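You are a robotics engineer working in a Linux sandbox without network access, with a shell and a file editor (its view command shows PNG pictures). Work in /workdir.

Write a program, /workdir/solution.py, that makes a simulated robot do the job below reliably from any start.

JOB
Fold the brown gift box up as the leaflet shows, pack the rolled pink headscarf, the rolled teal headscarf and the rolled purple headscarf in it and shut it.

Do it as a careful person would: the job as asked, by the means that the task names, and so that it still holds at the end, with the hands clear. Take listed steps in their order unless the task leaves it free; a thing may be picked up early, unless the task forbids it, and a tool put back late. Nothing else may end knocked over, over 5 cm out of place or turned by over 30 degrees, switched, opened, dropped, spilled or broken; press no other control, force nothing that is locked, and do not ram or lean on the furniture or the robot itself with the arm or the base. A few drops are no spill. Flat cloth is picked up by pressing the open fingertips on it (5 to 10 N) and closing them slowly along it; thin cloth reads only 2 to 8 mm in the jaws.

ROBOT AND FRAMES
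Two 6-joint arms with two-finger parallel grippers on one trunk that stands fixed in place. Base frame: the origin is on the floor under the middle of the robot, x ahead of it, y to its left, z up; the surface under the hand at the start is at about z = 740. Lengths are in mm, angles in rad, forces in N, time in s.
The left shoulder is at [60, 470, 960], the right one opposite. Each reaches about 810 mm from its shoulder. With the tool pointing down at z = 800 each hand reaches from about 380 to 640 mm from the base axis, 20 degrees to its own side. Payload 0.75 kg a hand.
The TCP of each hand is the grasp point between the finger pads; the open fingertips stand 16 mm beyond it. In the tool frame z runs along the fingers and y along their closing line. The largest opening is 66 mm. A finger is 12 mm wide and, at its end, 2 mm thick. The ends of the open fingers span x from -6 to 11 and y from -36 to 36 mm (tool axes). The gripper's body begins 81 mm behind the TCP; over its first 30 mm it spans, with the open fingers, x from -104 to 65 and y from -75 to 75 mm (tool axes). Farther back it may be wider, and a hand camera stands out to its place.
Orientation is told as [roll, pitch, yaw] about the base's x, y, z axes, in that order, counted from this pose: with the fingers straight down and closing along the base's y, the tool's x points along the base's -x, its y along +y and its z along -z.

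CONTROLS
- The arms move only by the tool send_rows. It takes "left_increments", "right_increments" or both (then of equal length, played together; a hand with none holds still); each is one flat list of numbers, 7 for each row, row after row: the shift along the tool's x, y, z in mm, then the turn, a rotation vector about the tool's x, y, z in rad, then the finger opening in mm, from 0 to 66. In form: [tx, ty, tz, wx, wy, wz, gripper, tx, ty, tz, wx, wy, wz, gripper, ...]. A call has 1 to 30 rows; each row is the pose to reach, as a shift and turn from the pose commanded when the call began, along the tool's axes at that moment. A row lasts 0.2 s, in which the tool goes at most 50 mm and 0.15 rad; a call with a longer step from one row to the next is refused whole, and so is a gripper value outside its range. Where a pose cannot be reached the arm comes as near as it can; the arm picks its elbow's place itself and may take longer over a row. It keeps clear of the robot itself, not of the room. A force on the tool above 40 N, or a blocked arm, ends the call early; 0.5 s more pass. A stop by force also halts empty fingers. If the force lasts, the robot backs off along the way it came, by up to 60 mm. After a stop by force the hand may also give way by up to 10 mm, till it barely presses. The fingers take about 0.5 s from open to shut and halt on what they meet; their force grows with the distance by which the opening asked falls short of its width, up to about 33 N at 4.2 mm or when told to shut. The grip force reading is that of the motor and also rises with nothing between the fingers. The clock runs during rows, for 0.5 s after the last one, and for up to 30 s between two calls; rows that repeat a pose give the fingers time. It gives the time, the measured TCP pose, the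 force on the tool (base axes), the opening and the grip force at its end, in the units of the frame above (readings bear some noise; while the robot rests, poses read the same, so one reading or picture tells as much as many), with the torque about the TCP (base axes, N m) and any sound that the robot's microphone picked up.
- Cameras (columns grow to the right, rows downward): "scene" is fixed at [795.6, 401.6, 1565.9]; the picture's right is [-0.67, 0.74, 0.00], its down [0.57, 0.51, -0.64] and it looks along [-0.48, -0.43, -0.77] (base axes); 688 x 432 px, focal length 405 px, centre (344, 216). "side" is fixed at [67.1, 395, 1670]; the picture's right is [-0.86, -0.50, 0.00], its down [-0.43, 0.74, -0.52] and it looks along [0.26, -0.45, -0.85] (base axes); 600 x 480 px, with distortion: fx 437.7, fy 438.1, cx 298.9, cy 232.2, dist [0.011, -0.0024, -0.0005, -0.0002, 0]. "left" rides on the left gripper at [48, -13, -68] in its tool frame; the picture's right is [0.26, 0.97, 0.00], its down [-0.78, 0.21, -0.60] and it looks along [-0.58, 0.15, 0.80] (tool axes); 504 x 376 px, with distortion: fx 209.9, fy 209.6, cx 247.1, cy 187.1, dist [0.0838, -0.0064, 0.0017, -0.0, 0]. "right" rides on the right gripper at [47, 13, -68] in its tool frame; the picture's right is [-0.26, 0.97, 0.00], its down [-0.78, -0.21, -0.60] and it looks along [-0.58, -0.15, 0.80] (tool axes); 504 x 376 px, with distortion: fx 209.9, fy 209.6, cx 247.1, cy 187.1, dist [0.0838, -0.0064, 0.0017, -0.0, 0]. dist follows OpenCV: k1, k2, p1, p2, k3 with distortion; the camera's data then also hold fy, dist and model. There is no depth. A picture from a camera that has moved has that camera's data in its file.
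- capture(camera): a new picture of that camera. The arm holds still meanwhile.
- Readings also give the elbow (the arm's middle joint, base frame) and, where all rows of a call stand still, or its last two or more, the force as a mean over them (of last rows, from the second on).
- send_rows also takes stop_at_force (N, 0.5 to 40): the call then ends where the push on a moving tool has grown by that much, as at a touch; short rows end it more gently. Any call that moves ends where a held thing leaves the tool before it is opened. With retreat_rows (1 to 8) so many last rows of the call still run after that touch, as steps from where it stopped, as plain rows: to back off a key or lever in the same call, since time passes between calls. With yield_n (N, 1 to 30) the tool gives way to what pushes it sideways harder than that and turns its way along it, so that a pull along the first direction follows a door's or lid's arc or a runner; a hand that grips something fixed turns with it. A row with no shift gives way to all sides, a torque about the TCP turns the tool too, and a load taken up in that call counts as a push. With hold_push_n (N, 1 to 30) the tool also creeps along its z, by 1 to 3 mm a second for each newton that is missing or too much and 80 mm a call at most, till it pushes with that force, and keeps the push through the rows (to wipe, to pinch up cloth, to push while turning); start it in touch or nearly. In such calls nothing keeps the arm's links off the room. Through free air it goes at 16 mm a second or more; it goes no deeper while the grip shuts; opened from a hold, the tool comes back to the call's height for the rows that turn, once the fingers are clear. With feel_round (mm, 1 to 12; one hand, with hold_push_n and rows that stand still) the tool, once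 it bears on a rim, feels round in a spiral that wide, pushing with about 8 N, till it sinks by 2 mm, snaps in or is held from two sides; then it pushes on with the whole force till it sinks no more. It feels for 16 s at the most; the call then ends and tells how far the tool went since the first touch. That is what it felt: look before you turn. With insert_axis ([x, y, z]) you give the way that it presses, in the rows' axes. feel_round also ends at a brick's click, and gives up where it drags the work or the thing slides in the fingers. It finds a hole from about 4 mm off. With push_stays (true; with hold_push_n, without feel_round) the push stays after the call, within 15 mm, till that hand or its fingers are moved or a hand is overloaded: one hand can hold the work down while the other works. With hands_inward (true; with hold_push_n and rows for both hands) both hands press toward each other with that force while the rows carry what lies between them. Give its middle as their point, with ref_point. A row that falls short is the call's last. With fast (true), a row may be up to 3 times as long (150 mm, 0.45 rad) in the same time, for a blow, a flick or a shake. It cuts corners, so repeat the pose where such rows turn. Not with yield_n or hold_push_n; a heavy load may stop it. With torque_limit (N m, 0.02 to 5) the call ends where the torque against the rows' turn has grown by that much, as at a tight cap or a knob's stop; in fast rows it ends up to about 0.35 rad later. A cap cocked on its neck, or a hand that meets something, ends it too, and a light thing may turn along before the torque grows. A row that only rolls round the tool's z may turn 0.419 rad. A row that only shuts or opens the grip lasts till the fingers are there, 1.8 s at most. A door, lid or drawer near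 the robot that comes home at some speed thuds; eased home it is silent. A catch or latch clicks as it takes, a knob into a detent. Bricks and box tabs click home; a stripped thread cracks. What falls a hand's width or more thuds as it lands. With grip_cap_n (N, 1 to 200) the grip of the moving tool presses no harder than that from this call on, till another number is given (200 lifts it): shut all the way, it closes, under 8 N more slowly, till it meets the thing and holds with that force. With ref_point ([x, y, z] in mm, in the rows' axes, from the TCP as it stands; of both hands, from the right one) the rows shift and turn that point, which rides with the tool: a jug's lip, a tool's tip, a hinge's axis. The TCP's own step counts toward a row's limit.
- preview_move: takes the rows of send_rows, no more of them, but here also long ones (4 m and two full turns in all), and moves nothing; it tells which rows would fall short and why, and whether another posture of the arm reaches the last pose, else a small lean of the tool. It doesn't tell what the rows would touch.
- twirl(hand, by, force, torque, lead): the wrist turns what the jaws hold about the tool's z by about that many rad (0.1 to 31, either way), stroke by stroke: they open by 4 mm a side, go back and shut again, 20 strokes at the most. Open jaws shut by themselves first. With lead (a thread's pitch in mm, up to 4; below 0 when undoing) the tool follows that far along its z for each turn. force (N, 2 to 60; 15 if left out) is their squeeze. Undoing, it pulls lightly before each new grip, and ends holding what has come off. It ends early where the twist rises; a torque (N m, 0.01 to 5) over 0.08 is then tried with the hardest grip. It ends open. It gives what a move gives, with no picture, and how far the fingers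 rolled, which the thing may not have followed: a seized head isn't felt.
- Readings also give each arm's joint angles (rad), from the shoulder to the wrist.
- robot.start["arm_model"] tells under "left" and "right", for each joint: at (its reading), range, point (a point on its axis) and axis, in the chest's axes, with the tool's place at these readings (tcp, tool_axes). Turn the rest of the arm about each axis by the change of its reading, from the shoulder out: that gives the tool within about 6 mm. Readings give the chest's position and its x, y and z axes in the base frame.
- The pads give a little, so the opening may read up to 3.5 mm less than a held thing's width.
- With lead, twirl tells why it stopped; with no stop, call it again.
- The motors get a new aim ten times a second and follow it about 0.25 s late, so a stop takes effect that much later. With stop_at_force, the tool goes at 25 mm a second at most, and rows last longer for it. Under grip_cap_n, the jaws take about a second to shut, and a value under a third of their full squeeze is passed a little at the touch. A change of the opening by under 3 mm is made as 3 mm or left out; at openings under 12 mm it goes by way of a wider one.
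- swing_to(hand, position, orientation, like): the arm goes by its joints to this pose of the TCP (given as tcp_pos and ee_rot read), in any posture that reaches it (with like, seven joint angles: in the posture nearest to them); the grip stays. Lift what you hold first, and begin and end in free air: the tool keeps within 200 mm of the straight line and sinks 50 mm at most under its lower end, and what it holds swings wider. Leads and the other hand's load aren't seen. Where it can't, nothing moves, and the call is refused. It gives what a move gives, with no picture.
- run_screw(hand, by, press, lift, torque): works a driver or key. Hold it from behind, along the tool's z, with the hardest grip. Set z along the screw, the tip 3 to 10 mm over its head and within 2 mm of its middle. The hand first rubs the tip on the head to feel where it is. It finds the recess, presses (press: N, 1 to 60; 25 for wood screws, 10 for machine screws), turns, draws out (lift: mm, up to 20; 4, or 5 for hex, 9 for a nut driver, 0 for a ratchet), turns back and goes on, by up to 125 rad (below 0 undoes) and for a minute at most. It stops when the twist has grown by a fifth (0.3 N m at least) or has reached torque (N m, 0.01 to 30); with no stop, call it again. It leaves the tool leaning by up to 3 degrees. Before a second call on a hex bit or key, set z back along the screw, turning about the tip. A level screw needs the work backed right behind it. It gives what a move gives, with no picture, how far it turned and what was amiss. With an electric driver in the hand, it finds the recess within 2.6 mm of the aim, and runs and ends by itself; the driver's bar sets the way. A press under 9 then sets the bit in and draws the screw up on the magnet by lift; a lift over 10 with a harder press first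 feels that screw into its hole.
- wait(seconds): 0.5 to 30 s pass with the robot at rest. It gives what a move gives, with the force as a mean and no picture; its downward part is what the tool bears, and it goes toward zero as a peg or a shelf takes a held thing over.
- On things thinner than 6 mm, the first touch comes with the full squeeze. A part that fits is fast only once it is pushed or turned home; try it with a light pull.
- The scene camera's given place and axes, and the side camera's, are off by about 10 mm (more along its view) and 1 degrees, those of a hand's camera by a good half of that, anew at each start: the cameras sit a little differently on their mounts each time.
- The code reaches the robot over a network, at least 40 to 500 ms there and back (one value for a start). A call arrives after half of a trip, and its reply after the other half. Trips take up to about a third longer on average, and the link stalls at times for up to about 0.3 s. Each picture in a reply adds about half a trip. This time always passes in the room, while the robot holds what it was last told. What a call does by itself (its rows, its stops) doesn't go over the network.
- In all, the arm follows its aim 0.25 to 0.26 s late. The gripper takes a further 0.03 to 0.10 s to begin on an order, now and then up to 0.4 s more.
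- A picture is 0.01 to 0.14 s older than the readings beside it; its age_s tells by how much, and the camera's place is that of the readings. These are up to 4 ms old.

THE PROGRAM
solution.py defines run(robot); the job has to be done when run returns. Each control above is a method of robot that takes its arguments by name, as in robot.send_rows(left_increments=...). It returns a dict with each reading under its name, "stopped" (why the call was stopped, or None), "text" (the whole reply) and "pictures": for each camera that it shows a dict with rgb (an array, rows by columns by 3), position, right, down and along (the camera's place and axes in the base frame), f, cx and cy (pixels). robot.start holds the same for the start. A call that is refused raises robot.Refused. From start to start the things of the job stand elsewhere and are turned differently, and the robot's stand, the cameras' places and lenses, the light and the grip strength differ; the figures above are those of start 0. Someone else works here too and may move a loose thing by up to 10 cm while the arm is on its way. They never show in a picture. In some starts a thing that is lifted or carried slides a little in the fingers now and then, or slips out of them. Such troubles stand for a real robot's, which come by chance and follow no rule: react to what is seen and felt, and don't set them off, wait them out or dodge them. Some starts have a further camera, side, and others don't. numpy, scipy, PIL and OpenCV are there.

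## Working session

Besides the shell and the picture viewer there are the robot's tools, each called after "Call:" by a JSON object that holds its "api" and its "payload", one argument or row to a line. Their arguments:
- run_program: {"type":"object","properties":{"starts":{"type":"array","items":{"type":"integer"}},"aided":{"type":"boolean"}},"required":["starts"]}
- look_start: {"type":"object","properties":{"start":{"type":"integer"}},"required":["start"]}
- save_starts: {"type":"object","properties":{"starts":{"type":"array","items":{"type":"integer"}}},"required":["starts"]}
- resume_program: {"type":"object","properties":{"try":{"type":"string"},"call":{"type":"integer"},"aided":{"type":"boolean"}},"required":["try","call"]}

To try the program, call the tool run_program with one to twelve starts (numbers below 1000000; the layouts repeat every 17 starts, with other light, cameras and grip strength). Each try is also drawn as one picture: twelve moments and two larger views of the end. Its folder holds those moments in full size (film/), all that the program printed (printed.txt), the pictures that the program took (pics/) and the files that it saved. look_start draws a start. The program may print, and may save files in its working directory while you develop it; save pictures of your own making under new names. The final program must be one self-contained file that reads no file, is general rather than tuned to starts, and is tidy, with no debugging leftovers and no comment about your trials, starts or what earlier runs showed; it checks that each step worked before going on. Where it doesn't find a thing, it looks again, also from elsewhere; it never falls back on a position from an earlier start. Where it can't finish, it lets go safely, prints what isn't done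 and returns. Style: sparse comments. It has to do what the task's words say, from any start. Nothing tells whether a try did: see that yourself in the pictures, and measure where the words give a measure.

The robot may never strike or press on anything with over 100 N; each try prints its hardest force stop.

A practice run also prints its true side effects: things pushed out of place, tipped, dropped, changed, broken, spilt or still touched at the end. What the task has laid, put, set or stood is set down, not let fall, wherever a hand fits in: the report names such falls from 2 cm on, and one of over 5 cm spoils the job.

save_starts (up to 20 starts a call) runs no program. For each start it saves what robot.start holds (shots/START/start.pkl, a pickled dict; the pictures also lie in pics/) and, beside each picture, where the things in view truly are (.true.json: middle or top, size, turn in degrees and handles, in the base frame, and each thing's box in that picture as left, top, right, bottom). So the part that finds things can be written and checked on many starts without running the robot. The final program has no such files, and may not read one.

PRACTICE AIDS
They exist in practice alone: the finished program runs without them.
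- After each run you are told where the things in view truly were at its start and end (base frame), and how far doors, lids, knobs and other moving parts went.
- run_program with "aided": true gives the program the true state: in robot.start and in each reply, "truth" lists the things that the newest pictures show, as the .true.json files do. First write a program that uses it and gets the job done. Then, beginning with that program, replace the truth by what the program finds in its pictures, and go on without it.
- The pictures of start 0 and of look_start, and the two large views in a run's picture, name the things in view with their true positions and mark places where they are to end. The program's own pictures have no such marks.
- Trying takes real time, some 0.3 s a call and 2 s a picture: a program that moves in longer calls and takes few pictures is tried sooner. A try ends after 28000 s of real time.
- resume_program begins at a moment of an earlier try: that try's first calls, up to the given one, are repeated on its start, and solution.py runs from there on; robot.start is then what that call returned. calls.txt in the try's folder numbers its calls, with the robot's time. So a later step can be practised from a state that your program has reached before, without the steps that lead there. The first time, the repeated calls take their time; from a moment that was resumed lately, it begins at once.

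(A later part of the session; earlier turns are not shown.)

```bash
cd /workdir && cat src/10_kin.py src/20_rig.py src/30_view.py
```

```text
"""Folds a mailer box from its flat blank, packs three rolled scarves in it and shuts it."""
import re
from dataclasses import dataclass
from itertools import product
from typing import Callable

import cv2
import numpy as np
from scipy.ndimage import binary_closing, map_coordinates
from scipy.optimize import least_squares
from scipy.spatial import cKDTree
from scipy.spatial.transform import Rotation

TABLE = 740.0
UP = np.array([0.0, 0.0, 1.0])
rad = np.radians


class Failed(Exception):
    pass


# ---------------------------------------------------------------- geometry

def vec(*v):
    return np.array(v, float)


def unit(v):
    return v / (np.sqrt((v * v).sum(-1, keepdims=True)) + 1e-12)


def cross(a, b):
    return vec(a[1] * b[2] - a[2] * b[1], a[2] * b[0] - a[0] * b[2], a[0] * b[1] - a[1] * b[0])


def turn(v):
    return cv2.Rodrigues(np.asarray(v, float))[0]


def turn_of(R):
    return Rotation.from_matrix(R).as_rotvec()


def rot_y(a):
    c, s = np.cos(a), np.sin(a)
    return np.array([[c, 0, s], [0, 1, 0], [-s, 0, c]])


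def rot_z(a):
    c, s = np.cos(a), np.sin(a)
    return np.array([[c, -s, 0], [s, c, 0], [0, 0, 1]])


def aim(z, x):
    """Tool axes with the fingers along z and the camera side towards x."""
    z = unit(vec(*z))
    x = unit(vec(*x) - z * np.dot(x, z))
    return np.array([x, cross(z, x), z]).T


def wrap(a, period=2 * np.pi):
    return (a + period / 2) % period - period / 2


# ---------------------------------------------------------------- arms

UPPER, FORE, TOOL, CRANK = 305.94, 300.0, 199.7, 0.1974
Q_LOW = vec(-2.9, -1.7, 0.33, -2.9, 0.25, -2.95)
Q_HIGH = vec(2.9, 1.17, 3.0, 2.9, 2.12, 2.95)
STIFF = vec(70, 190, 190, 60, 110, 20)
BAND = vec(7, 12, 7, 4, 4, 7) / 1000
SAG = vec(0, 10, 3, 0, 4, 0) / 1000
TIP_X, TIP_Z = 2.6, 16.0


class Hand:
    """One arm. Its joints read off by `offset`, and trail their aim by `sag` and friction."""

    def __init__(self, name, reading):
        self.name = name
        self.side = 1 if name == "left" else -1
        self.shoulder = vec(60, 470 * self.side, 960)
        self.offset, self.shift, self.lean = np.zeros(6), np.zeros(3), np.eye(3)
        self.eye = vec(47.65, -12.75 * self.side, -68.4)
        self.eye_axes = np.array([[0.2558 * self.side, 0.9667, 0], [-0.7757, 0.2053 * self.side, -0.5967],
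                                  [-0.5769, 0.1526 * self.side, 0.8024]]).T
        self.sag, self.way, self.load = SAG.copy(), np.zeros(6), np.zeros(6)
        self.read(reading)
        self.aimed = self.q.copy()
        self.goal = self.q.copy()
        self.grip, self.holding, self.laden = float(np.clip(self.width, 0, 66)), None, False

    def read(self, r):
        mirror = vec(-1, 1, 1, -1, 1, -1) if self.side > 0 else 1
        self.q = np.array(r[self.name + "_joint angles"])[[0, 1, 3, 4, 5, 6]] * mirror
        self.width = r[self.name + "_width"]
        self.squeeze = r[self.name + "_grip_force"]
        self.force = np.array(r[self.name + "_force"], float)

    def chain(self, q):
        base = rot_z(q[0])
        fore = base @ rot_y(q[1] + q[2])
        R = fore @ rot_z(q[3]) @ rot_y(q[4]) @ rot_z(q[5])
        elbow = UPPER * (base @ rot_y(q[1] + CRANK))[:, 2]
        return elbow, elbow + FORE * fore[:, 2], R

    def nominal(self, q):
        _, wrist, R = self.chain(q)
        return self.shoulder + wrist + TOOL * R[:, 2], R

    def pose(self, q=None):
        _, wrist, R = self.chain((self.q if q is None else q) + self.offset)
        return self.shoulder + self.shift + self.lean @ (wrist + TOOL * R[:, 2]), self.lean @ R

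    def solve(self, p, R):
        """The joint readings for a true pose, or None if it is out of reach."""
        w = self.lean.T @ (p - TOOL * R[:, 2] - self.shoulder - self.shift)
        d = np.linalg.norm(w)
        if not 100 < d < UPPER + FORE - 0.1:
            return None
        swing, dip = np.arctan2(w[1], w[0]), np.arctan2(np.hypot(w[0], w[1]), w[2])
        upper = dip - np.arccos((UPPER ** 2 + d * d - FORE ** 2) / (2 * UPPER * d))
        fore = dip + np.arccos((FORE ** 2 + d * d - UPPER ** 2) / (2 * FORE * d))
        M = (self.lean @ rot_z(swing) @ rot_y(fore)).T @ R
        q = vec(swing, upper - CRANK, fore - upper + CRANK, np.arctan2(M[1, 2], M[0, 2]),
                np.arccos(np.clip(M[2, 2], -1, 1)), np.arctan2(M[2, 1], -M[2, 0])) - self.offset
        return q if np.all((q > Q_LOW) & (q < Q_HIGH)) else None

    def jacobian(self, q, point=(TIP_X, 0, TIP_Z)):
        at = lambda p, R: p + R @ point
        here = at(*self.nominal(q))
        return np.stack([(at(*self.nominal(q + e)) - here) * 1e4 for e in np.eye(6) * 1e-4], 1)

    def stride(self, path, length):
        """The longest step on a joint path, as a share of what a row may go."""
        poses = [self.nominal(q) for q in path]
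        return max(max(np.linalg.norm(b - a) / length, np.linalg.norm(turn_of(A.T @ B)) / 0.135)
                   for (a, A), (b, B) in zip(poses, poses[1:]))

    def learn(self, change):
        self.sag = np.clip(self.sag + change, SAG - 0.02, SAG + 0.02)

    def tip(self):
        p, R = self.pose()
        return p + R @ (TIP_X, 0, TIP_Z)

    def drift(self):
        """How far the box has dragged a hand that holds it down."""
        return np.zeros(3) if self.holding is None else (self.tip() - self.anchor) * (1, 1, 0)

    def eye_pose(self, q=None):
        p, R = self.pose(q)
        return p + R @ self.eye, R @ self.eye_axes


class Rig:
    """Plays joint paths on the robot, leading each joint by its friction."""

    def __init__(self, robot):
        self.robot = robot
        self.left, self.right = self.hands = [Hand(n, robot.start) for n in ("left", "right")]
        self.heard = ""

    def other(self, hand):
        return self.right if hand is self.left else self.left

    def note(self, reply):
        for hand in self.hands:
            hand.read(reply)
        self.heard += " ".join(line for line in reply["text"].split("\n") if "click" in line)
        return reply

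    @staticmethod
    def lead(hand, path, push):
        aims, here, way = [], hand.q, hand.way
        forces = np.broadcast_to(0 if push is None else push, (len(path), 3))
        for i, (q, _) in enumerate(path):
            step = q - here
            moving = (np.abs(step) > 0.0015) & (hand.holding is None)
            way = np.where(moving, np.sign(step), way if i or hand.holding is not None else 0)
            here = np.where(moving, q, here)
            a = q - hand.sag + BAND * way + hand.load
            if push is not None:
                a = a + hand.jacobian(q).T @ forces[i] / 1000 / STIFF
            aims.append(a)
        hand.way = way
        return aims

    def play(self, paths, push=None, **options):
        """paths: {hand: [(joints, opening), ...]}; push: {hand: force that its tips put on the world}."""
        push = push or {}
        count = max(map(len, paths.values()))
        paths = {h: list(p) + [p[-1]] * (count - len(p)) for h, p in paths.items()}
        before = {h: h.q.copy() for h in paths}
        aims = {h: self.lead(h, p, push.get(h)) for h, p in paths.items()}
        self.stream({h: list(zip(aims[h], [grip for _, grip in paths[h]])) for h in paths}, options)
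        for h, path in paths.items():
            h.goal = path[-1][0]
            if h not in push and not h.load.any():
                moved = (np.abs(h.q - before[h]) > 0.004) & (h.way != 0)
                h.learn(np.where(moved, 0.4, 0) * np.clip(h.q - h.goal, -0.015, 0.015))

    def stream(self, aims, options, first=44):
        """Sends aims as rows of legal length, and goes on where a call ended because a grip lost touch."""
        rows = {h: [(h.aimed, h.grip)] for h in aims}
        for i, targets in enumerate(zip(*aims.values())):
            parts = 0
            while not parts or max(h.stride(line, 44 if i else first) for h, line in lines.items()) > 1:
                parts += 1
                lines = {h: np.linspace(rows[h][-1][0], q, parts + 1) for h, (q, _) in zip(aims, targets)}
            for h, (_, grip) in zip(aims, targets):
                rows[h] += [(q, grip) for q in lines[h][1:]]
        for i in range(1, len(rows[h]), 30):
            args = {}
            for h in rows:
                p0, R0 = h.nominal(h.aimed)
                flat = []
                for a, grip in rows[h][i:i + 30]:
                    p, R = h.nominal(a)
                    flat += [*(R0.T @ (p - p0)), *turn_of(R0.T @ R), np.clip(grip, 0, 66)]
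                args[h.name + "_increments"] = [float(x) for x in flat]
                h.aimed, h.grip = a, grip
            reply = self.note(self.robot.send_rows(**args, **options))
            if not reply["stopped"] and "out of reach" not in reply["text"]:
                continue
            self.trouble(reply)
            if lost := re.search(r"stopped in row (\d+).*left the tool", reply["text"]):
                rest = {h: path[i + int(lost[1]) - 1:] for h, path in rows.items()}
                count = len(rest[h])
                for h in self.hands:
                    rest.setdefault(h, [(h.aimed, h.grip)] * count)
                    h.aimed = h.q.copy()
                return self.stream(rest, options, first=9)
            self.realign()
            raise Failed(reply["stopped"] or "a pose was out of reach")

    def realign(self):
        """After a call that was cut short, tells each arm to stay where it is."""
        for hand in self.hands:
            hand.aimed, hand.goal, hand.load = hand.q.copy(), hand.q.copy(), np.zeros(6)
            p, R = hand.nominal(hand.q)
            angles = Rotation.from_matrix(R * (-1, 1, -1)).as_euler("xyz")
            try:
                self.note(self.robot.swing_to(hand=hand.name, position=p.tolist(), orientation=angles.tolist()))
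            except self.robot.Refused:
                pass

    def trouble(self, reply):
        pass

    def settle(self, *hands, within=1.2, tries=4):
        for _ in range(tries):
            off = [h for h in hands if self.miss(h) > within]
            if not off:
                return
            for h in off:
                stuck = np.abs(h.q - h.goal) > 0.002
                h.learn(np.where(stuck, 0.5, 0) * np.clip(h.q - h.goal, -0.01, 0.01))
            self.play({h: [(h.goal, h.grip)] for h in off})

    @staticmethod
    def miss(hand):
        (p, R), (g, G) = hand.pose(), hand.pose(hand.goal)
        return max(np.linalg.norm(p + R @ (0, y, TIP_Z) - g - G @ (0, y, TIP_Z)) for y in (-30, 30))


# ---------------------------------------------------------------- pictures

CELL = 4.0
PLAN = np.stack(np.meshgrid(np.arange(120, 800, CELL), np.arange(-640, 640, CELL), [TABLE], indexing="ij"), -1)[:, :, 0]
CARD_TINT = 0.45 + 0.06j


def sample(image, uv, order=1):
    return map_coordinates(image, [uv[..., 1], uv[..., 0]], order=order, mode="nearest")


def peak(score, steps):
    """Place and height of the best score along each row, to a fraction of a step."""
    k = score.argmax(1).clip(1, len(steps) - 2)
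    a, b, c = (score[np.arange(len(k)), k + d] for d in (-1, 0, 1))
    return steps[k] + (steps[1] - steps[0]) * np.clip(0.5 * (a - c) / np.minimum(a - 2 * b + c, -1e-6), -1, 1), b


class View:
    """A picture, with its colours told as the way they differ from the table's grey."""

    def __init__(self, data, hand=None, grey=None):
        self.rgb = np.asarray(data["rgb"])
        self.focal = vec(data["f"], data.get("fy", data["f"]))
        self.centre = vec(data["cx"], data["cy"])
        self.dist = np.array(data.get("dist", np.zeros(5)), float)
        self.hand = hand
        if hand:
            self.q, self.width = hand.q.copy(), hand.width
            self.p, self.R = hand.eye_pose()
        else:
            self.p = np.array(data["position"], float)
            self.R = np.stack([data[k] for k in ("right", "down", "along")], 1).astype(float)
        f = cv2.GaussianBlur(self.rgb.astype(np.float32), (0, 0), 0.8)
        self.smooth = f
        self.warm, self.light = f[..., 0] - f[..., 2], f.mean(2)
        self.red, g, b = np.log(f + 4).transpose(2, 0, 1)
        self.tint = self.red - b + 1j * (g - (self.red + b) / 2)
        dark = (f.max(2) < 0.42 * np.percentile(f.max(2), 75)) & (np.abs(self.tint) < 0.45)
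        dark = cv2.morphologyEx(dark.astype(np.uint8), cv2.MORPH_OPEN, np.ones((7, 7), np.uint8))
        self.hidden = cv2.dilate(dark, np.ones((9, 9), np.uint8))
        self.grey = self.table_tint() if grey is None else grey
        self.tint -= self.grey

    def table_tint(self):
        uv = self.project(PLAN[40:90, 25:-25].reshape(-1, 3))
        u, v = uv[self.clear(uv)].astype(int).T
        tints = np.r_[self.tint[v, u], 0]
        tints = tints[np.abs(tints.imag) < 0.08]
        tints = tints[np.abs(tints.real - np.percentile(tints.real, 20, method="nearest")) < 0.08]
        return np.median(tints.real) + 1j * np.median(tints.imag)

    def card(self):
        return np.clip(self.tint.real / CARD_TINT.real, 0, 1) * (np.abs(self.tint.imag - 0.13 * self.tint.real) < 0.1)

    def colour(self, hue):
        return np.clip(np.abs(self.tint) / 0.2 - 0.5, 0, 1) * (np.abs(wrap(np.angle(self.tint) - hue)) < rad(24))

    def seen(self, image, points):
        """An image's values at points in the room; 0 where these are out of sight."""
        uv = self.project(points)
        return sample(image, uv) * self.clear(uv)

    def project(self, points, p=None, R=None):
        c = (points - (self.p if p is None else p)) @ (self.R if R is None else R)
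        xy = c[..., :2] / np.maximum(c[..., 2:], 1e-3)
        x, y = xy[..., 0], xy[..., 1]
        k1, k2, p1, p2, k3 = self.dist
        r = np.minimum(x * x + y * y, 4)
        s = 1 + r * (k1 + r * (k2 + r * k3))
        bent = np.stack([x * s + 2 * p1 * x * y + p2 * (r + 2 * x * x), y * s + p1 * (r + 2 * y * y) + 2 * p2 * x * y], -1)
        return self.centre + self.focal * bent

    def inside(self, uv, margin=4):
        h, w = self.light.shape
        return (uv[..., 0] > margin) & (uv[..., 0] < w - 1 - margin) & (uv[..., 1] > margin) & (uv[..., 1] < h - 1 - margin)

    def clear(self, uv):
        return self.inside(uv) & (sample(self.hidden, uv, 0) == 0)


def finger_corners(width, sign, length=32):
    return np.array([(x, sign * (width / 2 + 0.22 + 0.082 * d + t), TIP_Z - d) for d in (0, length)
                     for x in (-2.3 - 0.32 * d, 7.6 + 0.237 * d) for t in (0, 2.1 + 0.266 * d)])


def finger_edges(view, eye, axes, reach):
    """Points on the fingers' outline (tool frame), where each is seen, and the edge's normal there."""
    points, ahead, middles = [], [], []
    for sign in (-1, 1):
        corners = finger_corners(view.width, sign)
        uv = view.project(corners, eye, axes)
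        hull = cv2.convexHull(uv.astype(np.float32), returnPoints=False).ravel()
        for a, b in zip(hull, np.roll(hull, -1)):
            length = np.linalg.norm(uv[a] - uv[b])
            if min(a, b) < 4 and length > 8:
                for t in np.arange(3, length - 2.9, 2 if length < 30 else 4) / length:
                    points.append(corners[a] + (corners[b] - corners[a]) * t)
                    ahead.append(points[-1] + (corners[b] - corners[a]) * 0.01)
                    middles.append(uv.mean(0))
    points = np.array(points)
    uv = view.project(points, eye, axes)
    n = unit(view.project(np.array(ahead), eye, axes) - uv)[:, ::-1] * (1, -1)
    n *= np.sign(((uv - middles) * n).sum(1))[:, None]
    steps = np.arange(-reach, reach + 0.1, 0.5)
    line = uv[:, None] + steps[:, None] * n[:, None]
    level = np.log(view.light + 15)
    off, rise = peak(sample(level, line + n[:, None]) - sample(level, line - n[:, None]), steps)
    ok = rise > 0.15
    return points[ok], (uv + off[:, None] * n)[ok], n[ok]


def fit_eye(hand, views):
    """Finds the hand camera's true place on the gripper from the fingers' outline."""
    x = np.zeros(6)
    place = lambda x: (hand.eye + x[:3], turn(x[3:]) @ hand.eye_axes)
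    for reach in (26, 16, 8, 4, 3):
        seen = [finger_edges(v, *place(x), reach) for v in views]
        error = lambda x: np.concatenate([((v.project(P, *place(x)) - uv) * n).sum(1) / np.sqrt(len(views))
                                          for v, (P, uv, n) in zip(views, seen)] + [x[:3] / 6, x[3:] / 0.012])
        x = least_squares(error, x, loss="cauchy", f_scale=max(reach / 8, 0.5), x_scale="jac").x
    hand.eye, hand.eye_axes = hand.mount = place(x)
    for view in views:
        view.p, view.R = hand.eye_pose(view.q)
```

```bash
cd /workdir && cat src/40_box.py src/45_room.py src/47_find.py
```

```text
# ---------------------------------------------------------------- the box

CARD = 3.0


def mirrored(half):
    return half + [(-x, y) for x, y in half[::-1]]


def box_panels():
    """name: (parent, a point on its crease, its way out from the crease, outline), all in the flat blank."""
    panels = {
        "base": (None, (0, 0), (0, 0), mirrored([(96.5, -71.5), (96.5, 71.5)])),
        "front": ("base", (0, -71.5), (0, -1), mirrored([(98, -119.5), (98, -71.5)])),
        "top": ("front", (0, -119.5), (0, -1), mirrored([(93.7, -126.3), (94, -119.5)])),
        "inner": ("top", (0, -126.3), (0, -1), mirrored([(91, -172), (93.7, -126.3)])),
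        "back": ("base", (0, 71.5), (0, 1), mirrored([(96.7, 71.5), (96.7, 119.5)])),
        "lid": ("back", (0, 119.5), (0, 1), mirrored([(93, 119.5), (93, 252.7)])),
        "flap": ("lid", (0, 252.7), (0, 1), mirrored([(87, 252.7), (76, 292.5)])),
    }
    for s, tag in ((1, "+"), (-1, "-")):
        shape = lambda *corners: [(s * x, y) for x, y in corners][::s]
        panels["side" + tag] = ("base", (s * 96.5, 0), (s, 0), shape((96.5, -68), (144.5, -68), (144.5, 68), (96.5, 68)))
        panels["front ear" + tag] = ("side" + tag, (0, -68), (0, -1),
                                     shape((100, -68), (100, -127.2), (133.3, -127.2), (142.8, -108), (142.8, -68)))
        panels["back ear" + tag] = ("side" + tag, (0, 68), (0, 1),
                                    shape((100, 68), (142.8, 68), (142.8, 104.5), (133, 124), (100, 124)))
        panels["wing" + tag] = ("lid", (s * 92, 0), (s, 0), shape((93, 126.3), (101, 128), (110, 134.3), (120, 147),
                                                                  (132, 169.5), (132, 231), (93, 245.8)))
    return panels


PANELS = box_panels()
RIM = [(0, -172), (35, -172), (37, -175), (69, -175), (71, -172), (91, -172), (94, -119.5), (98, -119.5), None,
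       (100, -127.2), (133.3, -127.2), (142.8, -108), (142.8, -68), (144.5, -68), (144.5, 68), (142.8, 68),
       (142.8, 104.5), (133, 124), (100, 124), None, (93, 126.3), (101, 128), (110, 134.3), (120, 147), (132, 169.5),
       (132, 231), (93, 245.8), (93, 252.7), (87, 252.7), (76, 292.5), (0, 292.5), None,
       (35, -67), (35, -62.3), (71, -62.3), (71, -67), (35, -67)]


def rim_points(step=4):
    """Points on the flat blank's upper rim and the way out of the card at each."""
    points, outs = [], []
    for a, b in zip(RIM, RIM[1:]):
        if a and b and (length := np.hypot(b[0] - a[0], b[1] - a[1])) > 12:
            t = (vec(*b) - a) / length
            for s in np.arange(3, length - 2.9, step):
                for side in (1, -1):
                    points.append((*((a + t * s) * (side, 1)), CARD))
                    outs.append((side * t[1], -t[0], 0))
    return np.array(points), np.array(outs)


RIM_POINTS, RIM_OUTS = rim_points()


class Box:
    def __init__(self, x, y, yaw, angles=None):
        self.x, self.y, self.yaw = x, y, yaw
        self.angles = dict.fromkeys(PANELS, 0.0) | (angles or {})

    def copy(self, **angles):
        return Box(self.x, self.y, self.yaw, self.angles | angles)

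    @property
    def R(self):
        return rot_z(self.yaw)

    def at(self, *p):
        return vec(self.x, self.y, TABLE) + np.asarray(p[0] if len(p) == 1 else p, float) @ self.R.T

    def way(self, *d):
        return self.R @ vec(*d)

    def frames(self):
        """For each panel the turn and shift that take it from the flat blank into the room."""
        frames = {"base": (self.R, self.at(0, 0, 0))}
        for name, (parent, crease, out, _) in PANELS.items():
            if parent:
                R, t = frames[parent]
                fold = turn(vec(out[1], -out[0], 0) * rad(self.angles[name]))
                pivot = vec(*crease, CARD / 2)
                frames[name] = R @ fold, t + R @ (pivot - fold @ pivot)
        return frames

    def points(self, names=PANELS):
        frames = self.frames()
        return np.vstack([PANEL_POINTS[n] @ frames[n][0].T + frames[n][1] for n in names])


def panel_points(outline, step=10):
    corners = np.array(outline, np.float32)
    axes = [np.linspace(a, b, int((b - a) / step) + 2) for a, b in zip(corners.min(0), corners.max(0))]
    grid = [(x, y) for x in axes[0] for y in axes[1] if cv2.pointPolygonTest(corners, (x, y), True) > -0.1]
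    return np.array([(x, y, CARD / 2) for x, y in grid + outline])


PANEL_POINTS = {name: panel_points(panel[3]) for name, panel in PANELS.items()}


def fit_flat(view, box, reaches=(24, 16, 10, 6, 4, 3, 3)):
    """The camera's true pose, fitted to the flat blank's rim: place, axes, information and points used."""
    P, out = box.at(RIM_POINTS), RIM_OUTS @ box.R.T
    along = np.cross(out, UP)
    p, R = view.p, view.R
    for reach in reaches:
        uv = view.project(P, p, R)
        n = unit(view.project(P + along / 2, p, R) - uv)[:, ::-1] * (1, -1)
        n *= np.sign(((view.project(P + out / 2, p, R) - uv) * n).sum(1))[:, None]
        steps = np.arange(-reach, reach + 0.1, 0.5)
        line = uv[:, None] + steps[:, None] * n[:, None]
        drop = sample(view.warm, line - 1.5 * n[:, None]) - sample(view.warm, line + 1.5 * n[:, None])
        off, height = peak(drop * view.clear(line), steps)
        ok = (height > 12) & view.clear(uv) & ((P - p) @ R[:, 2] > 20)
        J = np.stack([((view.project(P, p + e[:3], turn(e[3:]) @ R) - uv) * n).sum(1) / e.sum()
                      for e in np.diag([0.1] * 3 + [1e-4] * 3)], 1)
        weight = ok * 1.0
        for _ in range(8):
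            info = (J.T * weight) @ J
            x = np.linalg.solve(info + np.diag([1e-3] * 3 + [100] * 3) * reach, (J.T * weight) @ off)
            weight = ok / (1 + ((off - J @ x) / max(reach / 8, 0.5)) ** 2)
        p, R = p + x[:3], turn(x[3:]) @ R
    return p, R, info, int((weight > 0.5).sum())


def calibrate(hands, views, box):
    """Finds both arms' reading errors and the blank's place from hand pictures of the flat blank."""
    fits = []
    for view in views:
        p, R, info, count = fit_flat(view, box)
        if count > 50:
            spread = np.linalg.inv(info + np.diag([1e-4] * 3 + [1] * 3)) * 0.3 + np.diag([0.6 ** 2] * 3 + [0.0015 ** 2] * 3)
            fits.append((view, p, R, np.linalg.cholesky(np.linalg.inv(spread)).T))
    prior = vec(*[.012, .008, .008, .05, .035, .03, 9, 9, 1.5, .003, .003, .008, .008, .008] * 2, 50, 50, .3)
    tip, middle = vec(TIP_X, 0, TIP_Z), box.at(0, 0, 0)

    def errors(x):
        for h, v in zip(hands, (x[:14], x[14:28])):
            h.offset, h.shift, h.lean = v[:6].copy(), v[6:9].copy(), turn([v[9], v[10], 0])
            h.eye, h.eye_axes = tip + turn(v[11:]) @ (h.mount[0] - tip), turn(v[11:]) @ h.mount[1]
        B = rot_z(x[30])
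        out = []
        for view, p, R, weight in fits:
            q, Q = view.hand.eye_pose(view.q)
            out.append(weight @ np.r_[B.T @ (q - middle - (x[28], x[29], 0)) + middle - p, turn_of(B.T @ Q @ R.T)])
        return np.concatenate(out + [x / prior])

    x = least_squares(errors, np.zeros(31), loss="soft_l1", f_scale=1.5, x_scale=prior).x
    misfit = np.sqrt((errors(x)[:-31].reshape(-1, 6) ** 2).mean(1))
    for view in views:
        view.p, view.R = view.hand.eye_pose(view.q)
    return Box(box.x + x[28], box.y + x[29], box.yaw + x[30]), [f[0] for f, m in zip(fits, misfit) if m < 2.5], misfit


# ---------------------------------------------------------------- clearance

def outside(d):
    """Signed distance from a block, given how far a point is beyond its three pairs of faces."""
    return np.sqrt((np.maximum(d, 0) ** 2).sum(0)) + np.minimum(d.max(0), 0)


def solid_gap(points, low, high):
    """Signed distance from each point to the nearest of some upright blocks."""
    points = points.T[:, None]
    return outside(np.maximum(low.T[..., None] - points, points - high.T[..., None])).min(0)


def skin(low, high, step=22):
    """Points on a block's edges."""
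    axes = [np.linspace(a, b, int((b - a) / step) + 2) for a, b in zip(low, high)]
    grid = np.stack(np.meshgrid(*axes), -1).reshape(-1, 3)
    return grid[((grid == low) | (grid == high)).sum(1) >= 2]


BODY = np.array([[(-26, -77, -104), (26, 77, -79)], [(-106, -33, -137), (30, 33, -81)],
                 [(25, -28, -100), (66, 28, -58)], [(-42, -42, -240), (42, 42, -135)]], float)
CARGO = np.array([[(-52, -22, -20), (57, 22, 22)]], float)
BODY_SKIN = np.vstack([skin(*block) for block in BODY])
PLATE = np.array([[(-300, -600, 780), (170, 600, 840)], [(-20, 390, 840), (140, 550, 1000)],
                  [(-20, -550, 840), (140, -390, 1000)]], float)


FINGER_EDGES = np.vstack([finger_corners(0, s, d)[4:] for s in (-1, 1) for d in range(0, 70, 2)])
FINGER_SKIN = np.vstack([finger_corners(0, s, d)[4:] for s in (-1, 1) for d in (0, 15, 30, 48, 65)])


def opened(points, width):
    return points + np.sign(points) * (0, width / 2, 0)


def finger_gap(points, width):
    """Signed distance from points in the tool frame to the tapering fingers."""
    x, y, d = points[:, 0], np.abs(points[:, 1]) - width / 2, TIP_Z - points[:, 2]
    along = np.clip(d, 0, 97)
    wide = np.minimum(along, 70)
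    return outside(np.array([0.95 * np.maximum(-2.3 - 0.32 * wide - x, x - 7.6 - 0.237 * wide), np.maximum(-d, d - 97),
                             np.maximum(0.22 + 0.082 * along - y, 0.95 * (y - np.minimum(2.3 + 0.348 * along, 75 - width / 2)))]))


class Shape:
    """One arm in one posture."""

    def __init__(self, hand, q, width):
        self.p, self.R = hand.pose(q)
        self.width, self.blocks = width, np.vstack([BODY, CARGO]) if hand.laden else BODY
        elbow, wrist, _ = hand.chain(q)
        self.forearm = hand.shoulder + wrist + np.arange(7)[:, None] / 6 * (elbow - wrist)
        self.body = self.p + BODY_SKIN @ self.R.T
        self.fingers = self.p + opened(FINGER_SKIN, width) @ self.R.T

    def gap(self, points):
        points = (points - self.p) @ self.R
        points = points[(np.abs(points - (-20, 0, -110)) < (135, 125, 175)).all(1)]
        if not len(points):
            return 48.0
        return min(solid_gap(points, self.blocks[:, 0], self.blocks[:, 1]).min(), finger_gap(points, self.width).min())

    def gap_to_arm(self, other):
        between = np.linalg.norm(self.forearm[:, None] - other.forearm, axis=2).min() - 90
        for a, b in ((self, other), (other, self)):
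            arm = solid_gap((b.forearm - a.p) @ a.R, BODY[:, 0], BODY[:, 1]).min() - 45
            between = min(between, arm, a.gap(np.vstack([b.body, b.fingers])))
        return between


class Leaflet:
    """The leaning card on its stand: the middle of its foot, and the way it leans back."""
    WIDTH, DEPTH, HEIGHT, LEAN = 420.0, 193.0, 265.0, rad(35)

    def __init__(self, x, y, yaw):
        self.foot, self.R = vec(x, y, TABLE), rot_z(yaw)

    def gap(self, points):
        x, y, z = ((points - self.foot) @ self.R).T
        return outside(np.array([np.maximum(z * np.sin(self.LEAN) - x * np.cos(self.LEAN), x - self.DEPTH - 20),
                                 np.abs(y) - self.WIDTH / 2, z - self.HEIGHT]))


def room_gap(shape, leaflet):
    """How far an arm is from the table, the robot's own stand and the leaflet."""
    points = np.vstack([shape.body, shape.fingers])
    gaps = [shape.body[:, 2].min() - TABLE, solid_gap(shape.forearm[:4], PLATE[:, 0], PLATE[:, 1]).min() - 40]
    if points[:, 0].min() < 230:
        gaps.append(solid_gap(points, PLATE[:, 0], PLATE[:, 1]).min())
    if leaflet:
        gaps += [leaflet.gap(points).min(), leaflet.gap(shape.forearm).min() - 45]
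    return min(gaps)


def ease(q):
    """How far a posture is from the ends of the arm's range, about in millimetres."""
    return min(100 * (q - Q_LOW).min(), 100 * (Q_HIGH - q).min())


def touch_pose(point, R, finger=0, width=0.0):
    """The tool pose that puts a fingertip's lowest corner (finger 0: the point between both) on a point."""
    x = TIP_X - 4.95 * np.clip(R[2, 0] * 10, -1, 1)
    return point - R @ vec(x, finger * (width / 2 + 0.22), TIP_Z), R


def between(a, b, step):
    """Poses from a to b on the straight line, without a."""
    (p0, R0), (p1, R1) = a, b
    r = turn_of(R0.T @ R1)
    n = int(np.ceil(max(np.linalg.norm(p1 - p0) / step, np.linalg.norm(r) * 300 / step, 1)))
    return [(p0 + (p1 - p0) * t, R0 @ turn(r * t)) for t in np.arange(1, n + 1) / n]


def joint_line(a, b, step=0.09):
    n = int(np.ceil(max(np.abs((b - a) * (1.3, 1.3, 1.3, 0.8, 0.8, 0.7)).max() / step, 1)))
    return [a + (b - a) * t for t in np.arange(1, n + 1) / n]


def raised(pose, by):
    return pose[0] + by * UP, pose[1]


def backed(pose, box, name, width=0.0):
    """Backs the fingers off a panel's outer face until they just touch it; also tells how far."""
    (p, R), (F, t) = pose, box.frames()[name]
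    points = (p + opened(FINGER_EDGES, width) @ R.T - t) @ F
    corners = np.array(PANELS[name][3])
    over = np.all((points[:, :2] > corners.min(0)) & (points[:, :2] < corners.max(0)), axis=1)
    depth = points[over, 2].max(initial=0)
    return (p - depth * F[:, 2], R), depth


# ---------------------------------------------------------------- finding things on the table

HUES = {"pink": rad(-42), "teal": rad(153), "purple": rad(-120)}


class Scarf:
    """A roll that lies with its length along its own y."""
    WIDTH, LENGTH, HEIGHT = 42.0, 100.0, 25.0
    SKIN = np.array([(21 * np.cos(a), y, 12.5 * (1 + np.sin(a))) for a in np.linspace(0, np.pi, 5) for y in np.linspace(-50, 50, 9)])

    def __init__(self, x, y, yaw):
        self.x, self.y, self.yaw = x, y, yaw

    @property
    def middle(self):
        return vec(self.x, self.y, TABLE + self.HEIGHT / 2)

    def at(self, points):
        return points @ rot_z(self.yaw).T + (self.x, self.y, TABLE)

    def points(self):
        return self.at(self.SKIN)


def stencil(shapes, yaw, size):
    """Weighted outlines, turned by yaw and drawn on the plan's cells."""
    image = np.zeros((2 * size + 1,) * 2, np.float32)
    for weight, outline in shapes:
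        cells = np.array(outline) @ rot_z(yaw)[:2, :2].T / CELL + size
        cv2.fillPoly(image, [np.round(16 * (cells[:, ::-1])).astype(np.int32)], float(weight), shift=4)
    return image


def best_match(plan, stencils, near=None, pull=0.0):
    """Where on the plan which stencil fits best: x, y, yaw and the share of a perfect score."""
    best = 0, 0, 0, -np.inf
    cost = 0 if near is None else pull * np.linalg.norm(PLAN[..., :2] - near, axis=2)
    for yaw, image in stencils.items():
        score = cv2.filter2D(plan.astype(np.float32), -1, image, borderType=cv2.BORDER_CONSTANT) / np.abs(image).sum() - cost
        i, j = np.unravel_index(score.argmax(), score.shape)
        if score[i, j] > best[3]:
            best = *PLAN[i, j, :2], yaw, score[i, j]
    return best


def blank_stencil(yaw):
    card = stencil([(1, panel[3]) for panel in PANELS.values()], yaw, 85)
    halo = cv2.dilate(card, cv2.getStructuringElement(cv2.MORPH_ELLIPSE, (19, 19)))
    return 2 * card - halo


def find_blank(views, yaws=rad(np.arange(-90, 90, 3)), **prior):
    plan = sum(v.seen(2 * v.card() - 1, PLAN) for v in views)
    *place, score = best_match(np.clip(plan, -1, 1), {yaw: blank_stencil(yaw) for yaw in yaws}, **prior)
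    return Box(*place) if score > 0.15 else None


def line_up(view, box):
    """Shifts a picture's camera over the table until the blank in it lies on the given one."""
    seen = find_blank([view], box.yaw + rad(np.arange(-12, 13, 2)), near=(box.x, box.y), pull=3e-4)
    if seen:
        swing = rot_z(box.yaw - seen.yaw)
        view.p, view.R = box.at(0, 0, 0) + swing @ (view.p - seen.at(0, 0, 0)), swing @ view.R


def block(x, y0, y1):
    return [(-x, y0), (x, y0), (x, y1), (-x, y1)]


def find_scarf(views, name):
    """A roll is two coloured ends with a pale band between them."""
    shapes = [(-0.5, block(33, -62, 62)), (0, block(22, -51, 51)), (1, block(19, 15, 48)), (1, block(19, -48, -15)), (-1, block(19, -7, 7))]
    stencils = {yaw: stencil(shapes, yaw, 18) for yaw in rad(np.arange(0, 180, 6))}
    found = []
    for view in views:
        colour = view.colour(HUES[name])
        x, y, yaw, score = best_match(view.seen(colour, PLAN + 14 * UP), stencils)
        scarf = Scarf(x, y, yaw)
        if score > 0.13 and view.clear(view.project(scarf.points())).mean() > 0.9:
            found.append((np.linalg.norm(view.p - scarf.middle) + 500 * (view.hand is None) - 500 * score, view, colour, scarf))
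    return trim_scarf(*min(found, key=lambda f: f[0])[1:]) if found else None


def trim_scarf(view, colour, scarf):
    """Takes place and turn from the outline of all the colour near a first guess."""
    grid = np.stack(np.meshgrid(np.arange(-32, 33.0), np.arange(-62, 63.0), [14]), -1).reshape(-1, 3)
    points = scarf.at(grid)
    points = points[view.seen(colour, points) > 0.6, :2].astype(np.float32)
    m = cv2.moments(cv2.convexHull(points))
    yaw = 0.5 * np.arctan2(2 * m["mu11"], m["mu20"] - m["mu02"]) - np.pi / 2
    return Scarf(m["m10"] / m["m00"], m["m01"] / m["m00"], wrap(yaw, np.pi))


def leaflet_score(views, places, margin):
    """How much paler than its surroundings a leaflet's sheet is at each place (x, y, yaw)."""
    half, up = Leaflet.WIDTH / 2, vec(np.sin(Leaflet.LEAN), 0, np.cos(Leaflet.LEAN))
    pairs = [(up * margin + (0, y, 0), vec(-margin, y, 0)) for y in np.linspace(margin - half, half - margin, 14)]
    pairs += [(up * s + (0, side * (half - margin), 0), up * s + (0, side * (half + margin), 0))
              for side in (-1, 1) for s in np.linspace(20, 200, 6)]
    x, y, z = np.array(pairs).transpose(2, 0, 1)[:, None]
    X, Y, yaw = places.T[..., None, None]
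    c, s = np.cos(yaw), np.sin(yaw)
    points = np.stack([X + c * x - s * y, Y + s * x + c * y, TABLE + z + 0 * X], -1)
    score = 0
    for view in views:
        uv = view.project(points)
        level = sample(cv2.morphologyEx(view.red, cv2.MORPH_CLOSE, np.ones((3, 3), np.uint8)), uv)
        pale = sample(np.abs(view.tint), uv[..., 0, :], 0) < 0.2
        rise = np.clip(level[..., 0] - level[..., 1], -0.05, 0.25) - 0.04
        facing = ((view.p[0] - X) * c + (view.p[1] - Y) * s)[:, 0] < (view.p[2] - TABLE) * up[0] / up[2] - 100
        score = score + (np.where(pale, rise, -0.09) * view.clear(uv).all(-1) * facing).sum(1)
    return score


def find_leaflet(views):
    around = lambda *axes: np.stack(np.meshgrid(*axes), -1).reshape(-1, 3)
    places = around(np.arange(400, 860, 18), np.arange(-400, 401, 25), rad(np.arange(-60, 61, 6)))
    for margin in (20, 12, 6, 4):
        score = leaflet_score(views, places, margin)
        best, steps = places[np.argsort(-score)[:8]], np.linspace(-1, 1, 7) * margin
        places = (best[:, None] + around(0.8 * steps, steps, steps / 250)).reshape(-1, 3)
        if margin == 12 and score.max() < 2:
            return None
    return Leaflet(*best[0])


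def find_table(views, things):
    """The plan's cells that the pictures show as plain table, or that lie under the things' points."""
    votes = 0
    for view in views:
        level, plain = view.seen(view.red, PLAN), view.seen(np.abs(view.tint), PLAN) < 0.07
        usual = np.median(level[plain & (level > 0)])
        votes = votes + (level > 0) * np.where(plain & (level < usual + 0.13) & (level > usual - 0.45), 1, -1)
    gap = cKDTree(things[:, :2]).query(PLAN[..., :2])[0]
    return binary_closing(votes > 0, iterations=2) | (gap < 40) & (PLAN[..., 0] > things[:, 0].min() - 10)
```

```bash
cd /workdir && cat src/50_moves.py src/55_look.py
```

```text
# ---------------------------------------------------------------- moving about

def worth(room):
    return min(room, 9 + 0.25 * room)


def card_room(gap):
    return min(12 + gap, 3 + 2 * gap)


class Move:
    def __init__(self, hand, poses, width, cost, how=None):
        self.hand, self.poses, self.width, self.cost, self.how = hand, poses, width, cost, how
        self.shapes, self.room = [], 0.0


class Mover(Rig):
    """Moves the hands round what is on the table."""

    def __init__(self, robot):
        super().__init__(robot)
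        self.box, self.leaflet, self.scarves = None, None, {}

    def things(self):
        clouds = [s.points() for s in self.scarves.values() if s] + ([self.box.points()] if self.box else [])
        return np.vstack(clouds + [np.zeros((1, 3))])

    def shape(self, hand):
        return Shape(hand, hand.goal, hand.grip)

    def joints(self, hand, poses):
        path = []
        for pose in poses:
            q = hand.solve(*pose)
            if q is None or path and np.abs(q - path[-1]).max() > 1.2:
                return None
            path.append(q)
        return path

    def follow(self, hand, poses, grip=None, push=None, **options):
        """While this hand pushes, a hand that holds the box down leans the other way."""
        path, other = self.joints(hand, poses), self.other(hand)
        if path is None:
            raise Failed(f"the {hand.name} hand can't reach")
        paths = {hand: list(zip(path, np.broadcast_to(hand.grip if grip is None else grip, len(path))))}
        pushes = {} if push is None else {hand: np.array(push)}
        if pushes and other.holding is not None:
            paths[other], pushes[other] = [(other.goal, other.grip)], other.holding - pushes[hand] * (0.7, 0.7, 0)
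        self.play(paths, pushes, **options)

    def slide(self, hand, pose, grip=None, step=25, **options):
        self.follow(hand, between(hand.pose(hand.goal), pose, step), grip, **options)

    def route(self, hand, q, width):
        """The clearest of some ways to a posture: straight there, or up, across and down."""
        things, other = self.things(), self.shape(self.other(hand))
        ends = hand.pose(hand.goal), hand.pose(q)

        def gap(q):
            s = Shape(hand, q, width)
            return min(room_gap(s, self.leaflet), s.gap(things), s.gap_to_arm(other), s.fingers[:, 2].min() - TABLE)

        def way_up(pose, q, height, back):
            top = pose[0] - back * pose[1][:, 2] * (1, 1, 0) + UP * max(height - pose[0][2], 0), pose[1]
            path = [q]
            for step in between(pose, top, 25):
                if (nxt := hand.solve(*step)) is None or np.abs(nxt - path[-1]).max() > 0.5:
                    break
                path.append(nxt)
            return path

        best = None
        first, last = gap(hand.goal), gap(q)
        for height, back, home in [(0, 0, False)] + [(TABLE + h, b, home) for home in (False, True)
                                                     for h in (70, 120, 190, 270) for b in (0, h)]:
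            up, down = way_up(ends[0], hand.goal, height, back), way_up(ends[1], q, height, back)
            stops = [up[-1]] + [self.home(hand)] * home + [down[-1]]
            path = up[1:] + [x for a, b in zip(stops, stops[1:]) for x in joint_line(a, b)] + down[-2::-1]
            places = np.array([hand.pose(x)[0] for x in path])
            need = np.minimum(20, np.minimum(first + 0.1 * np.linalg.norm(places - ends[0][0], axis=1),
                                             last + 0.1 * np.linalg.norm(places - ends[1][0], axis=1)) - 2)
            spare = min(gap(x) - n for x, n in zip(path, need))
            if best is None or spare > best[0]:
                best = spare, path
            if spare >= 0:
                break
        return best

    def go(self, hand, q, grip=None):
        grip = hand.grip if grip is None else grip
        spare, path = self.route(hand, q, max(grip, hand.grip))
        other = self.other(hand)
        if spare < 0 and other.holding is None and np.abs(other.goal - self.home(other)).max() > 0.1:
            self.play({other: [(x, other.grip) for x in self.route(other, self.home(other), other.grip)[1]]})
            spare, path = self.route(hand, q, max(grip, hand.grip))
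        if spare < -15:
            raise Failed(f"no free way for the {hand.name} hand")
        self.play({hand: [(x, grip) for x in path]})

    def home(self, hand):
        return hand.solve(vec(290, 370 * hand.side, 990), aim(-UP, (-1, 0, 0)))

    def park(self, *hands):
        for hand in hands:
            self.go(hand, self.home(hand))

    def rate(self, options, avoid, card=card_room):
        """The moves that the arms can make, best first; each gets its room and its cost."""
        rated = []
        for move in options:
            path = self.joints(move.hand, move.poses)
            if path is None:
                continue
            move.room = min([ease(q) + 8 for q in path] + [22])
            for q, width in zip(path, np.broadcast_to(move.width, len(path))):
                move.shapes.append(shape := Shape(move.hand, q, width))
                move.room = min(move.room, room_gap(shape, self.leaflet), card(shape.gap(avoid)))
                if move.room <= -3:
                    break
            else:
                rated.append(move)
        return sorted(rated, key=lambda m: m.cost - worth(m.room))

    @staticmethod
    def pair(works, holds):
        """The best move of one hand together with a hold by the other."""
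        best = -99, None, None
        hope = lambda pair: worth(min(m.room for m in pair)) - sum(m.cost for m in pair)
        pairs = sorted((p for p in product(works, holds) if p[0].hand is not p[1].hand), key=hope, reverse=True)
        for work, hold in pairs[:6000]:
            room, cost = min(work.room, hold.room), work.cost + hold.cost
            if worth(room) - cost <= best[0]:
                break
            for shape in work.shapes[::-1]:
                if room > -3 and worth(room) - cost > best[0]:
                    room = min(room, shape.gap_to_arm(hold.shapes[-1]) - 3)
            if room > -3 and worth(room) - cost > best[0]:
                best = worth(room) - cost, work, hold
        if not best[1]:
            raise Failed("no room for both hands")
        return best

    def holds(self, spots, avoid, hands=None, later=(), width=36, height=CARD):
        """Ways to press both tips on flat card, now and as the box lies later."""
        options, box = [], self.box
        for hand, (cost, spot), lean, way, flip in product(hands or self.hands, spots, (20, 35, 48), (-60, -30, 0, 30), (1, -1)):
            back = rot_z(hand.side * rad(90 - way))[:, 0]
            R = aim(-UP * np.cos(rad(lean)) - back * np.sin(rad(lean)), back * flip)
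            poses = [touch_pose(b.at(*spot, height), rot_z(b.yaw - box.yaw) @ R) for b in (box, *later)]
            options.append(Move(hand, [raised(poses[0], 25)] + poses, width, cost + lean / 12 + abs(way) / 40, (spot, R)))
        return self.rate(options, avoid)

    def make_room(self, move):
        other = self.other(move.hand)
        if other.holding is None and min(s.gap_to_arm(self.shape(other)) for s in move.shapes) < 30:
            self.park(other)

    def hold(self, move, force):
        hand = move.hand
        self.make_room(move)
        self.go(hand, hand.solve(*move.poses[0]), move.width)
        self.slide(hand, raised(move.poses[1], 1), step=8)
        hand.holding = self.press(hand, -UP * force)
        hand.anchor = hand.tip()
        return hand.holding

    def leaflet_gap(self, points):
        return self.leaflet.gap(points).min() if self.leaflet else 99.0

    def track(self, target):
        """Places of the box on its way to a target, kept back from the leaflet."""
        start, end = (vec(b.x, b.y, b.yaw) for b in (self.box, target))
        count = int(np.abs((end - start) * (1, 1, 250)).max() / 6) + 3
        places = start + np.clip(np.arange(-15, count + 16) / count, 0, 1)[:, None] * (end - start)
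        need = min(6, *(self.leaflet_gap(b.points()) for b in (self.box, target))) - 0.5
        for place in places:
            while self.leaflet_gap(Box(*place, target.angles).points()) < need:
                place[0] -= 3
        order = np.arange(len(places))
        places[:, 0] = (places[:, 0] + 9 * np.abs(order - order[:, None])).min(1)
        keep = np.r_[True, np.abs(np.diff(places, axis=0)).max(1) > 1e-6]
        return [Box(*place, target.angles) for place in places[keep]]

    def drag(self, track, avoid):
        """Slides the box over the table under both hands."""
        box, later = self.box, track[len(track) // 3::len(track) // 3 + 1] + track[-1:]
        right = self.holds([(abs(x) / 20, (x, y)) for x in (-35, 0, 35) for y in (-15, 15)], avoid, [self.right], later)
        left = self.holds([(abs(x) / 20, (x, y)) for x in (-35, 0, 35) for y in (160, 195)], avoid, [self.left], later)
        _, *moves = self.pair(right, left)
        paths = {}
        for m in moves:
            spot, R = m.how
            path = self.joints(m.hand, [touch_pose(b.at(*spot, CARD), rot_z(b.yaw - box.yaw) @ R) for b in track])
            if path is None:
                raise Failed("the box can't be dragged there")
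            paths[m.hand] = [(q, m.width) for q in path]
        push = {m.hand: self.hold(m, 10) for m in moves}
        for i in range(0, len(track) + 36, 6):
            self.play({h: path[i:i + 6] or path[-1:] * 2 for h, path in paths.items()}, push)
            lags = {h: h.pose(h.goal)[0] - h.pose()[0] for h in paths}
            for h, lag in lags.items():
                push[h] = push[h] + vec(*np.clip(0.25 * lag[:2], -2, 2), 0.5 * (h.force[2] - 10))
            if i >= len(track) and max(np.linalg.norm(lag[:2]) for lag in lags.values()) < 3:
                break
        self.debug(f"dragged to {vec(track[-1].x, track[-1].y, track[-1].yaw * 57.3)} lag {np.array(list(lags.values()))[:, :2].ravel()}")
        self.box = track[-1]
        for m in moves:
            self.unload(m.hand)
        for m in moves:
            self.lift(m.hand)

    def drive(self, hand, poses, grip=None, chunk=1, limit=30):
        """Follows poses on the box against a spring: what the arm trails by is added to its aim as it goes."""
        other, grips = self.other(hand), np.broadcast_to(hand.grip if grip is None else grip, len(poses))
        for end in [*range(chunk, len(poses), chunk), len(poses)]:
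            part = slice((end - 1) // chunk * chunk, end)
            for _ in range(3 if chunk == 1 or end == len(poses) else 1):
                path = self.joints(hand, [(p + other.drift(), R) for p, R in poses[part]])
                if path is None:
                    return False
                paths, push = {hand: list(zip(path, grips[part]))}, {}
                if other.holding is not None:
                    paths[other], push[other] = [(other.goal, other.grip)], other.holding + hand.force * (0.6, 0.6, 0)
                self.play(paths, push)
                if np.linalg.norm(hand.force) > limit:
                    return False
                miss, part = self.miss(hand), slice(end - 1, end)
                hand.load = hand.load + 0.7 * (hand.goal - hand.q) * np.clip(miss - 1.5, 0, 12) / (miss + 1e-6)
                if miss < 4:
                    break
        return True

    def unload(self, hand):
        hand.goal, hand.load, hand.holding = hand.q.copy(), np.zeros(6), None

    def press(self, hand, force):
        """Leans the tips on what they touch; returns the push that the joints are told."""
        push = force * 0.8
        for _ in range(3):
            self.play({hand: [(hand.goal, hand.grip)] * 2}, {hand: push})
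            lack = force + hand.force
            if np.linalg.norm(lack) < 0.2 * np.linalg.norm(force) + 1:
                break
            push = push + 0.7 * lack
        return push

    def lift(self, hand, by=25, grip=None):
        self.unload(hand)
        self.play({hand: [(hand.goal, hand.grip)]}, {hand: np.zeros(3)})
        p, R = hand.pose()
        home = unit((hand.shoulder - p) * (1, 1, 0))
        ends = [(p + by * (UP + slant * home), R) for slant in (0, 0.1, 0.3, 0.6)]
        self.slide(hand, next((end for end in ends if hand.solve(*end) is not None), ends[0]), grip, step=10)

    def withdraw(self):
        """Lets go of everything and takes both hands up, whatever they touch."""
        self.realign()
        for hand in self.hands:
            hand.holding = None
        for hand in sorted(self.hands, key=lambda h: -h.pose()[0][2]):
            for way in (UP - hand.pose()[1][:, 2], UP, -hand.pose()[1][:, 2]):
                try:
                    if hand.pose()[0][2] < TABLE + 110:
                        grip = min(hand.width + 12 * (hand.squeeze > 4 and hand.width > 1.5), 66)
                        self.play({hand: [(hand.q, grip)] * 3}, {hand: np.zeros(3)}, grip_cap_n=200)
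                        hand.laden = False
                        self.slide(hand, (hand.pose()[0] + 65 * unit(way), hand.pose()[1]), step=10)
                    break
                except Failed:
                    continue


# ---------------------------------------------------------------- looking

def look_pose(hand, point, sight, side, distance):
    """The tool pose that shows a point just above the fingers, with the camera on the given side of them."""
    R = aim(sight, side) @ rot_y(0.3)
    return point - unit(sight) * distance - R @ hand.eye, R


def slanted(way, tilt):
    """Downward, but tilted towards a compass way."""
    return rot_z(way)[:, 0] * np.sin(tilt) - UP * np.cos(tilt)


class Looker(Mover):
    def __init__(self, robot):
        super().__init__(robot)
        self.greys, self.table = {}, None

    def on_table(self, points):
        return sample(self.table.astype(np.uint8), (points - PLAN[0, 0])[:, 1::-1] / CELL, 0).all()

    def picture(self, camera):
        hand = camera if isinstance(camera, Hand) else None
        name = hand.name if hand else camera
        return View(self.robot.capture(camera=name)["pictures"][name], hand, self.greys.get(name))

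    def look(self, hand, choices, clearance=20):
        """A picture from the first of some poses that is safe to reach, or None."""
        things, other = self.things(), self.other(hand)
        for pose in choices:
            q = hand.solve(*pose)
            if q is None or ease(q) < 3:
                continue
            shape = Shape(hand, q, 66)
            if min(room_gap(shape, self.leaflet), shape.gap(things)) < clearance:
                continue
            if shape.gap_to_arm(self.shape(other)) < clearance + 15:
                if other.holding is not None:
                    continue
                self.park(other)
            self.go(hand, q, 66)
            self.play({hand: [(q, 66)] * 2})
            return self.picture(hand)

    def fixed_views(self):
        return [self.picture(name) for name in self.robot.start["pictures"] if name not in ("left", "right")]

    def overview(self, hand):
        """Pictures of this hand's half of the table, from high up."""
        views = []
        for x, y, z, ahead, inward in ((300, 150, 1000, 0.15, 0.15), (330, 330, 1010, 0.5, 0.1), (290, 370, 990, 0, 0)):
            R = aim((ahead, -inward * hand.side, -1), (-1, 0, 0))
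            views.append(self.look(hand, [(vec(x, y * hand.side, z), R)]))
        return [v for v in views if v]

    def gauge_views(self, hand):
        """Pictures of the flat blank with the wrist in many postures."""
        views = []
        for y, yaw, tilt, height in ((60, -1.7, 0.1, 230), (0, -0.6, 0.3, 210), (40, 0.4, -0.1, 250), (-30, 1.4, 0.35, 200), (60, 2.2, 0.1, 230)):
            side = rot_z(hand.side * (yaw - 1)) @ vec(-1, 0, 0)
            sight = unit(-UP + side * (tilt - 0.3) + vec(0, -0.25 * hand.side, 0))
            point = self.box.at(0, 50 + hand.side * y, 0)
            tries = sorted(product((0, 30, 60), (0, -30, 30, -60, 60), (0, 50, 100)), key=np.linalg.norm)
            views.append(self.look(hand, [look_pose(hand, point + (dx, dy * hand.side, 0), sight, side, (height + dz) / -sight[2])
                                          for dz, dx, dy in tries], 40))
        return [v for v in views if v]

    def survey(self):
        """Finds the things on the table, and how the arms' readings are off."""
        self.park(*sorted(self.hands, key=lambda h: -h.pose()[0][1] * h.side))
        fixed, views = self.fixed_views(), []
        for hand in self.hands:
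            own = self.overview(hand)
            fit_eye(hand, own)
            self.greys[hand.name] = np.median([v.grey.real for v in own]) + 1j * np.median([v.grey.imag for v in own])
            views += own
        self.box, self.leaflet = find_blank(views + fixed), find_leaflet(views + fixed)
        if not self.box:
            raise Failed("the blank is not in sight")
        for hand in self.hands:
            views += self.gauge_views(hand)
            self.park(hand)
        for view in views:
            line_up(view, self.box)
        for _ in range(2):
            self.box, good, misfit = calibrate(self.hands, views, self.box)
        self.debug(f"calib {misfit}")
        if min(sum(v.hand is h for v in good) for h in self.hands) < 4:
            raise Failed("the hand cameras don't agree on the blank")
        self.leaflet = find_leaflet(views)
        self.scarves = {name: find_scarf(views, name) for name in HUES}
        self.table = find_table(views, self.things()[:-1])
        self.views = views + fixed

    def box_views(self, name):
        """Pictures of a panel from both ends of the box, by the hands that are free."""
        point, views = self.box.points([name]).mean(0), []
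        free = [h for h in self.hands if h.holding is None]
        for hand, turned in zip(free * 2, (0, 0 if len(free) > 1 else 1, 1)):
            choices = []
            for tilt, distance, swing in sorted(product((35, 22, 48, 10), (270, 320, 230), (0, -25, 25)), key=lambda c: abs(c[0] - 35) + abs(c[1] - 270) / 4 + abs(c[2])):
                way = self.box.yaw + hand.side * rad((-20 if turned else -90) + swing)
                choices.append(look_pose(hand, point + 20 * rot_z(way)[:, 0], slanted(way, rad(tilt)), -rot_z(way)[:, 0], distance))
            views.append(self.look(hand, choices))
        return [v for v in views if v]
```

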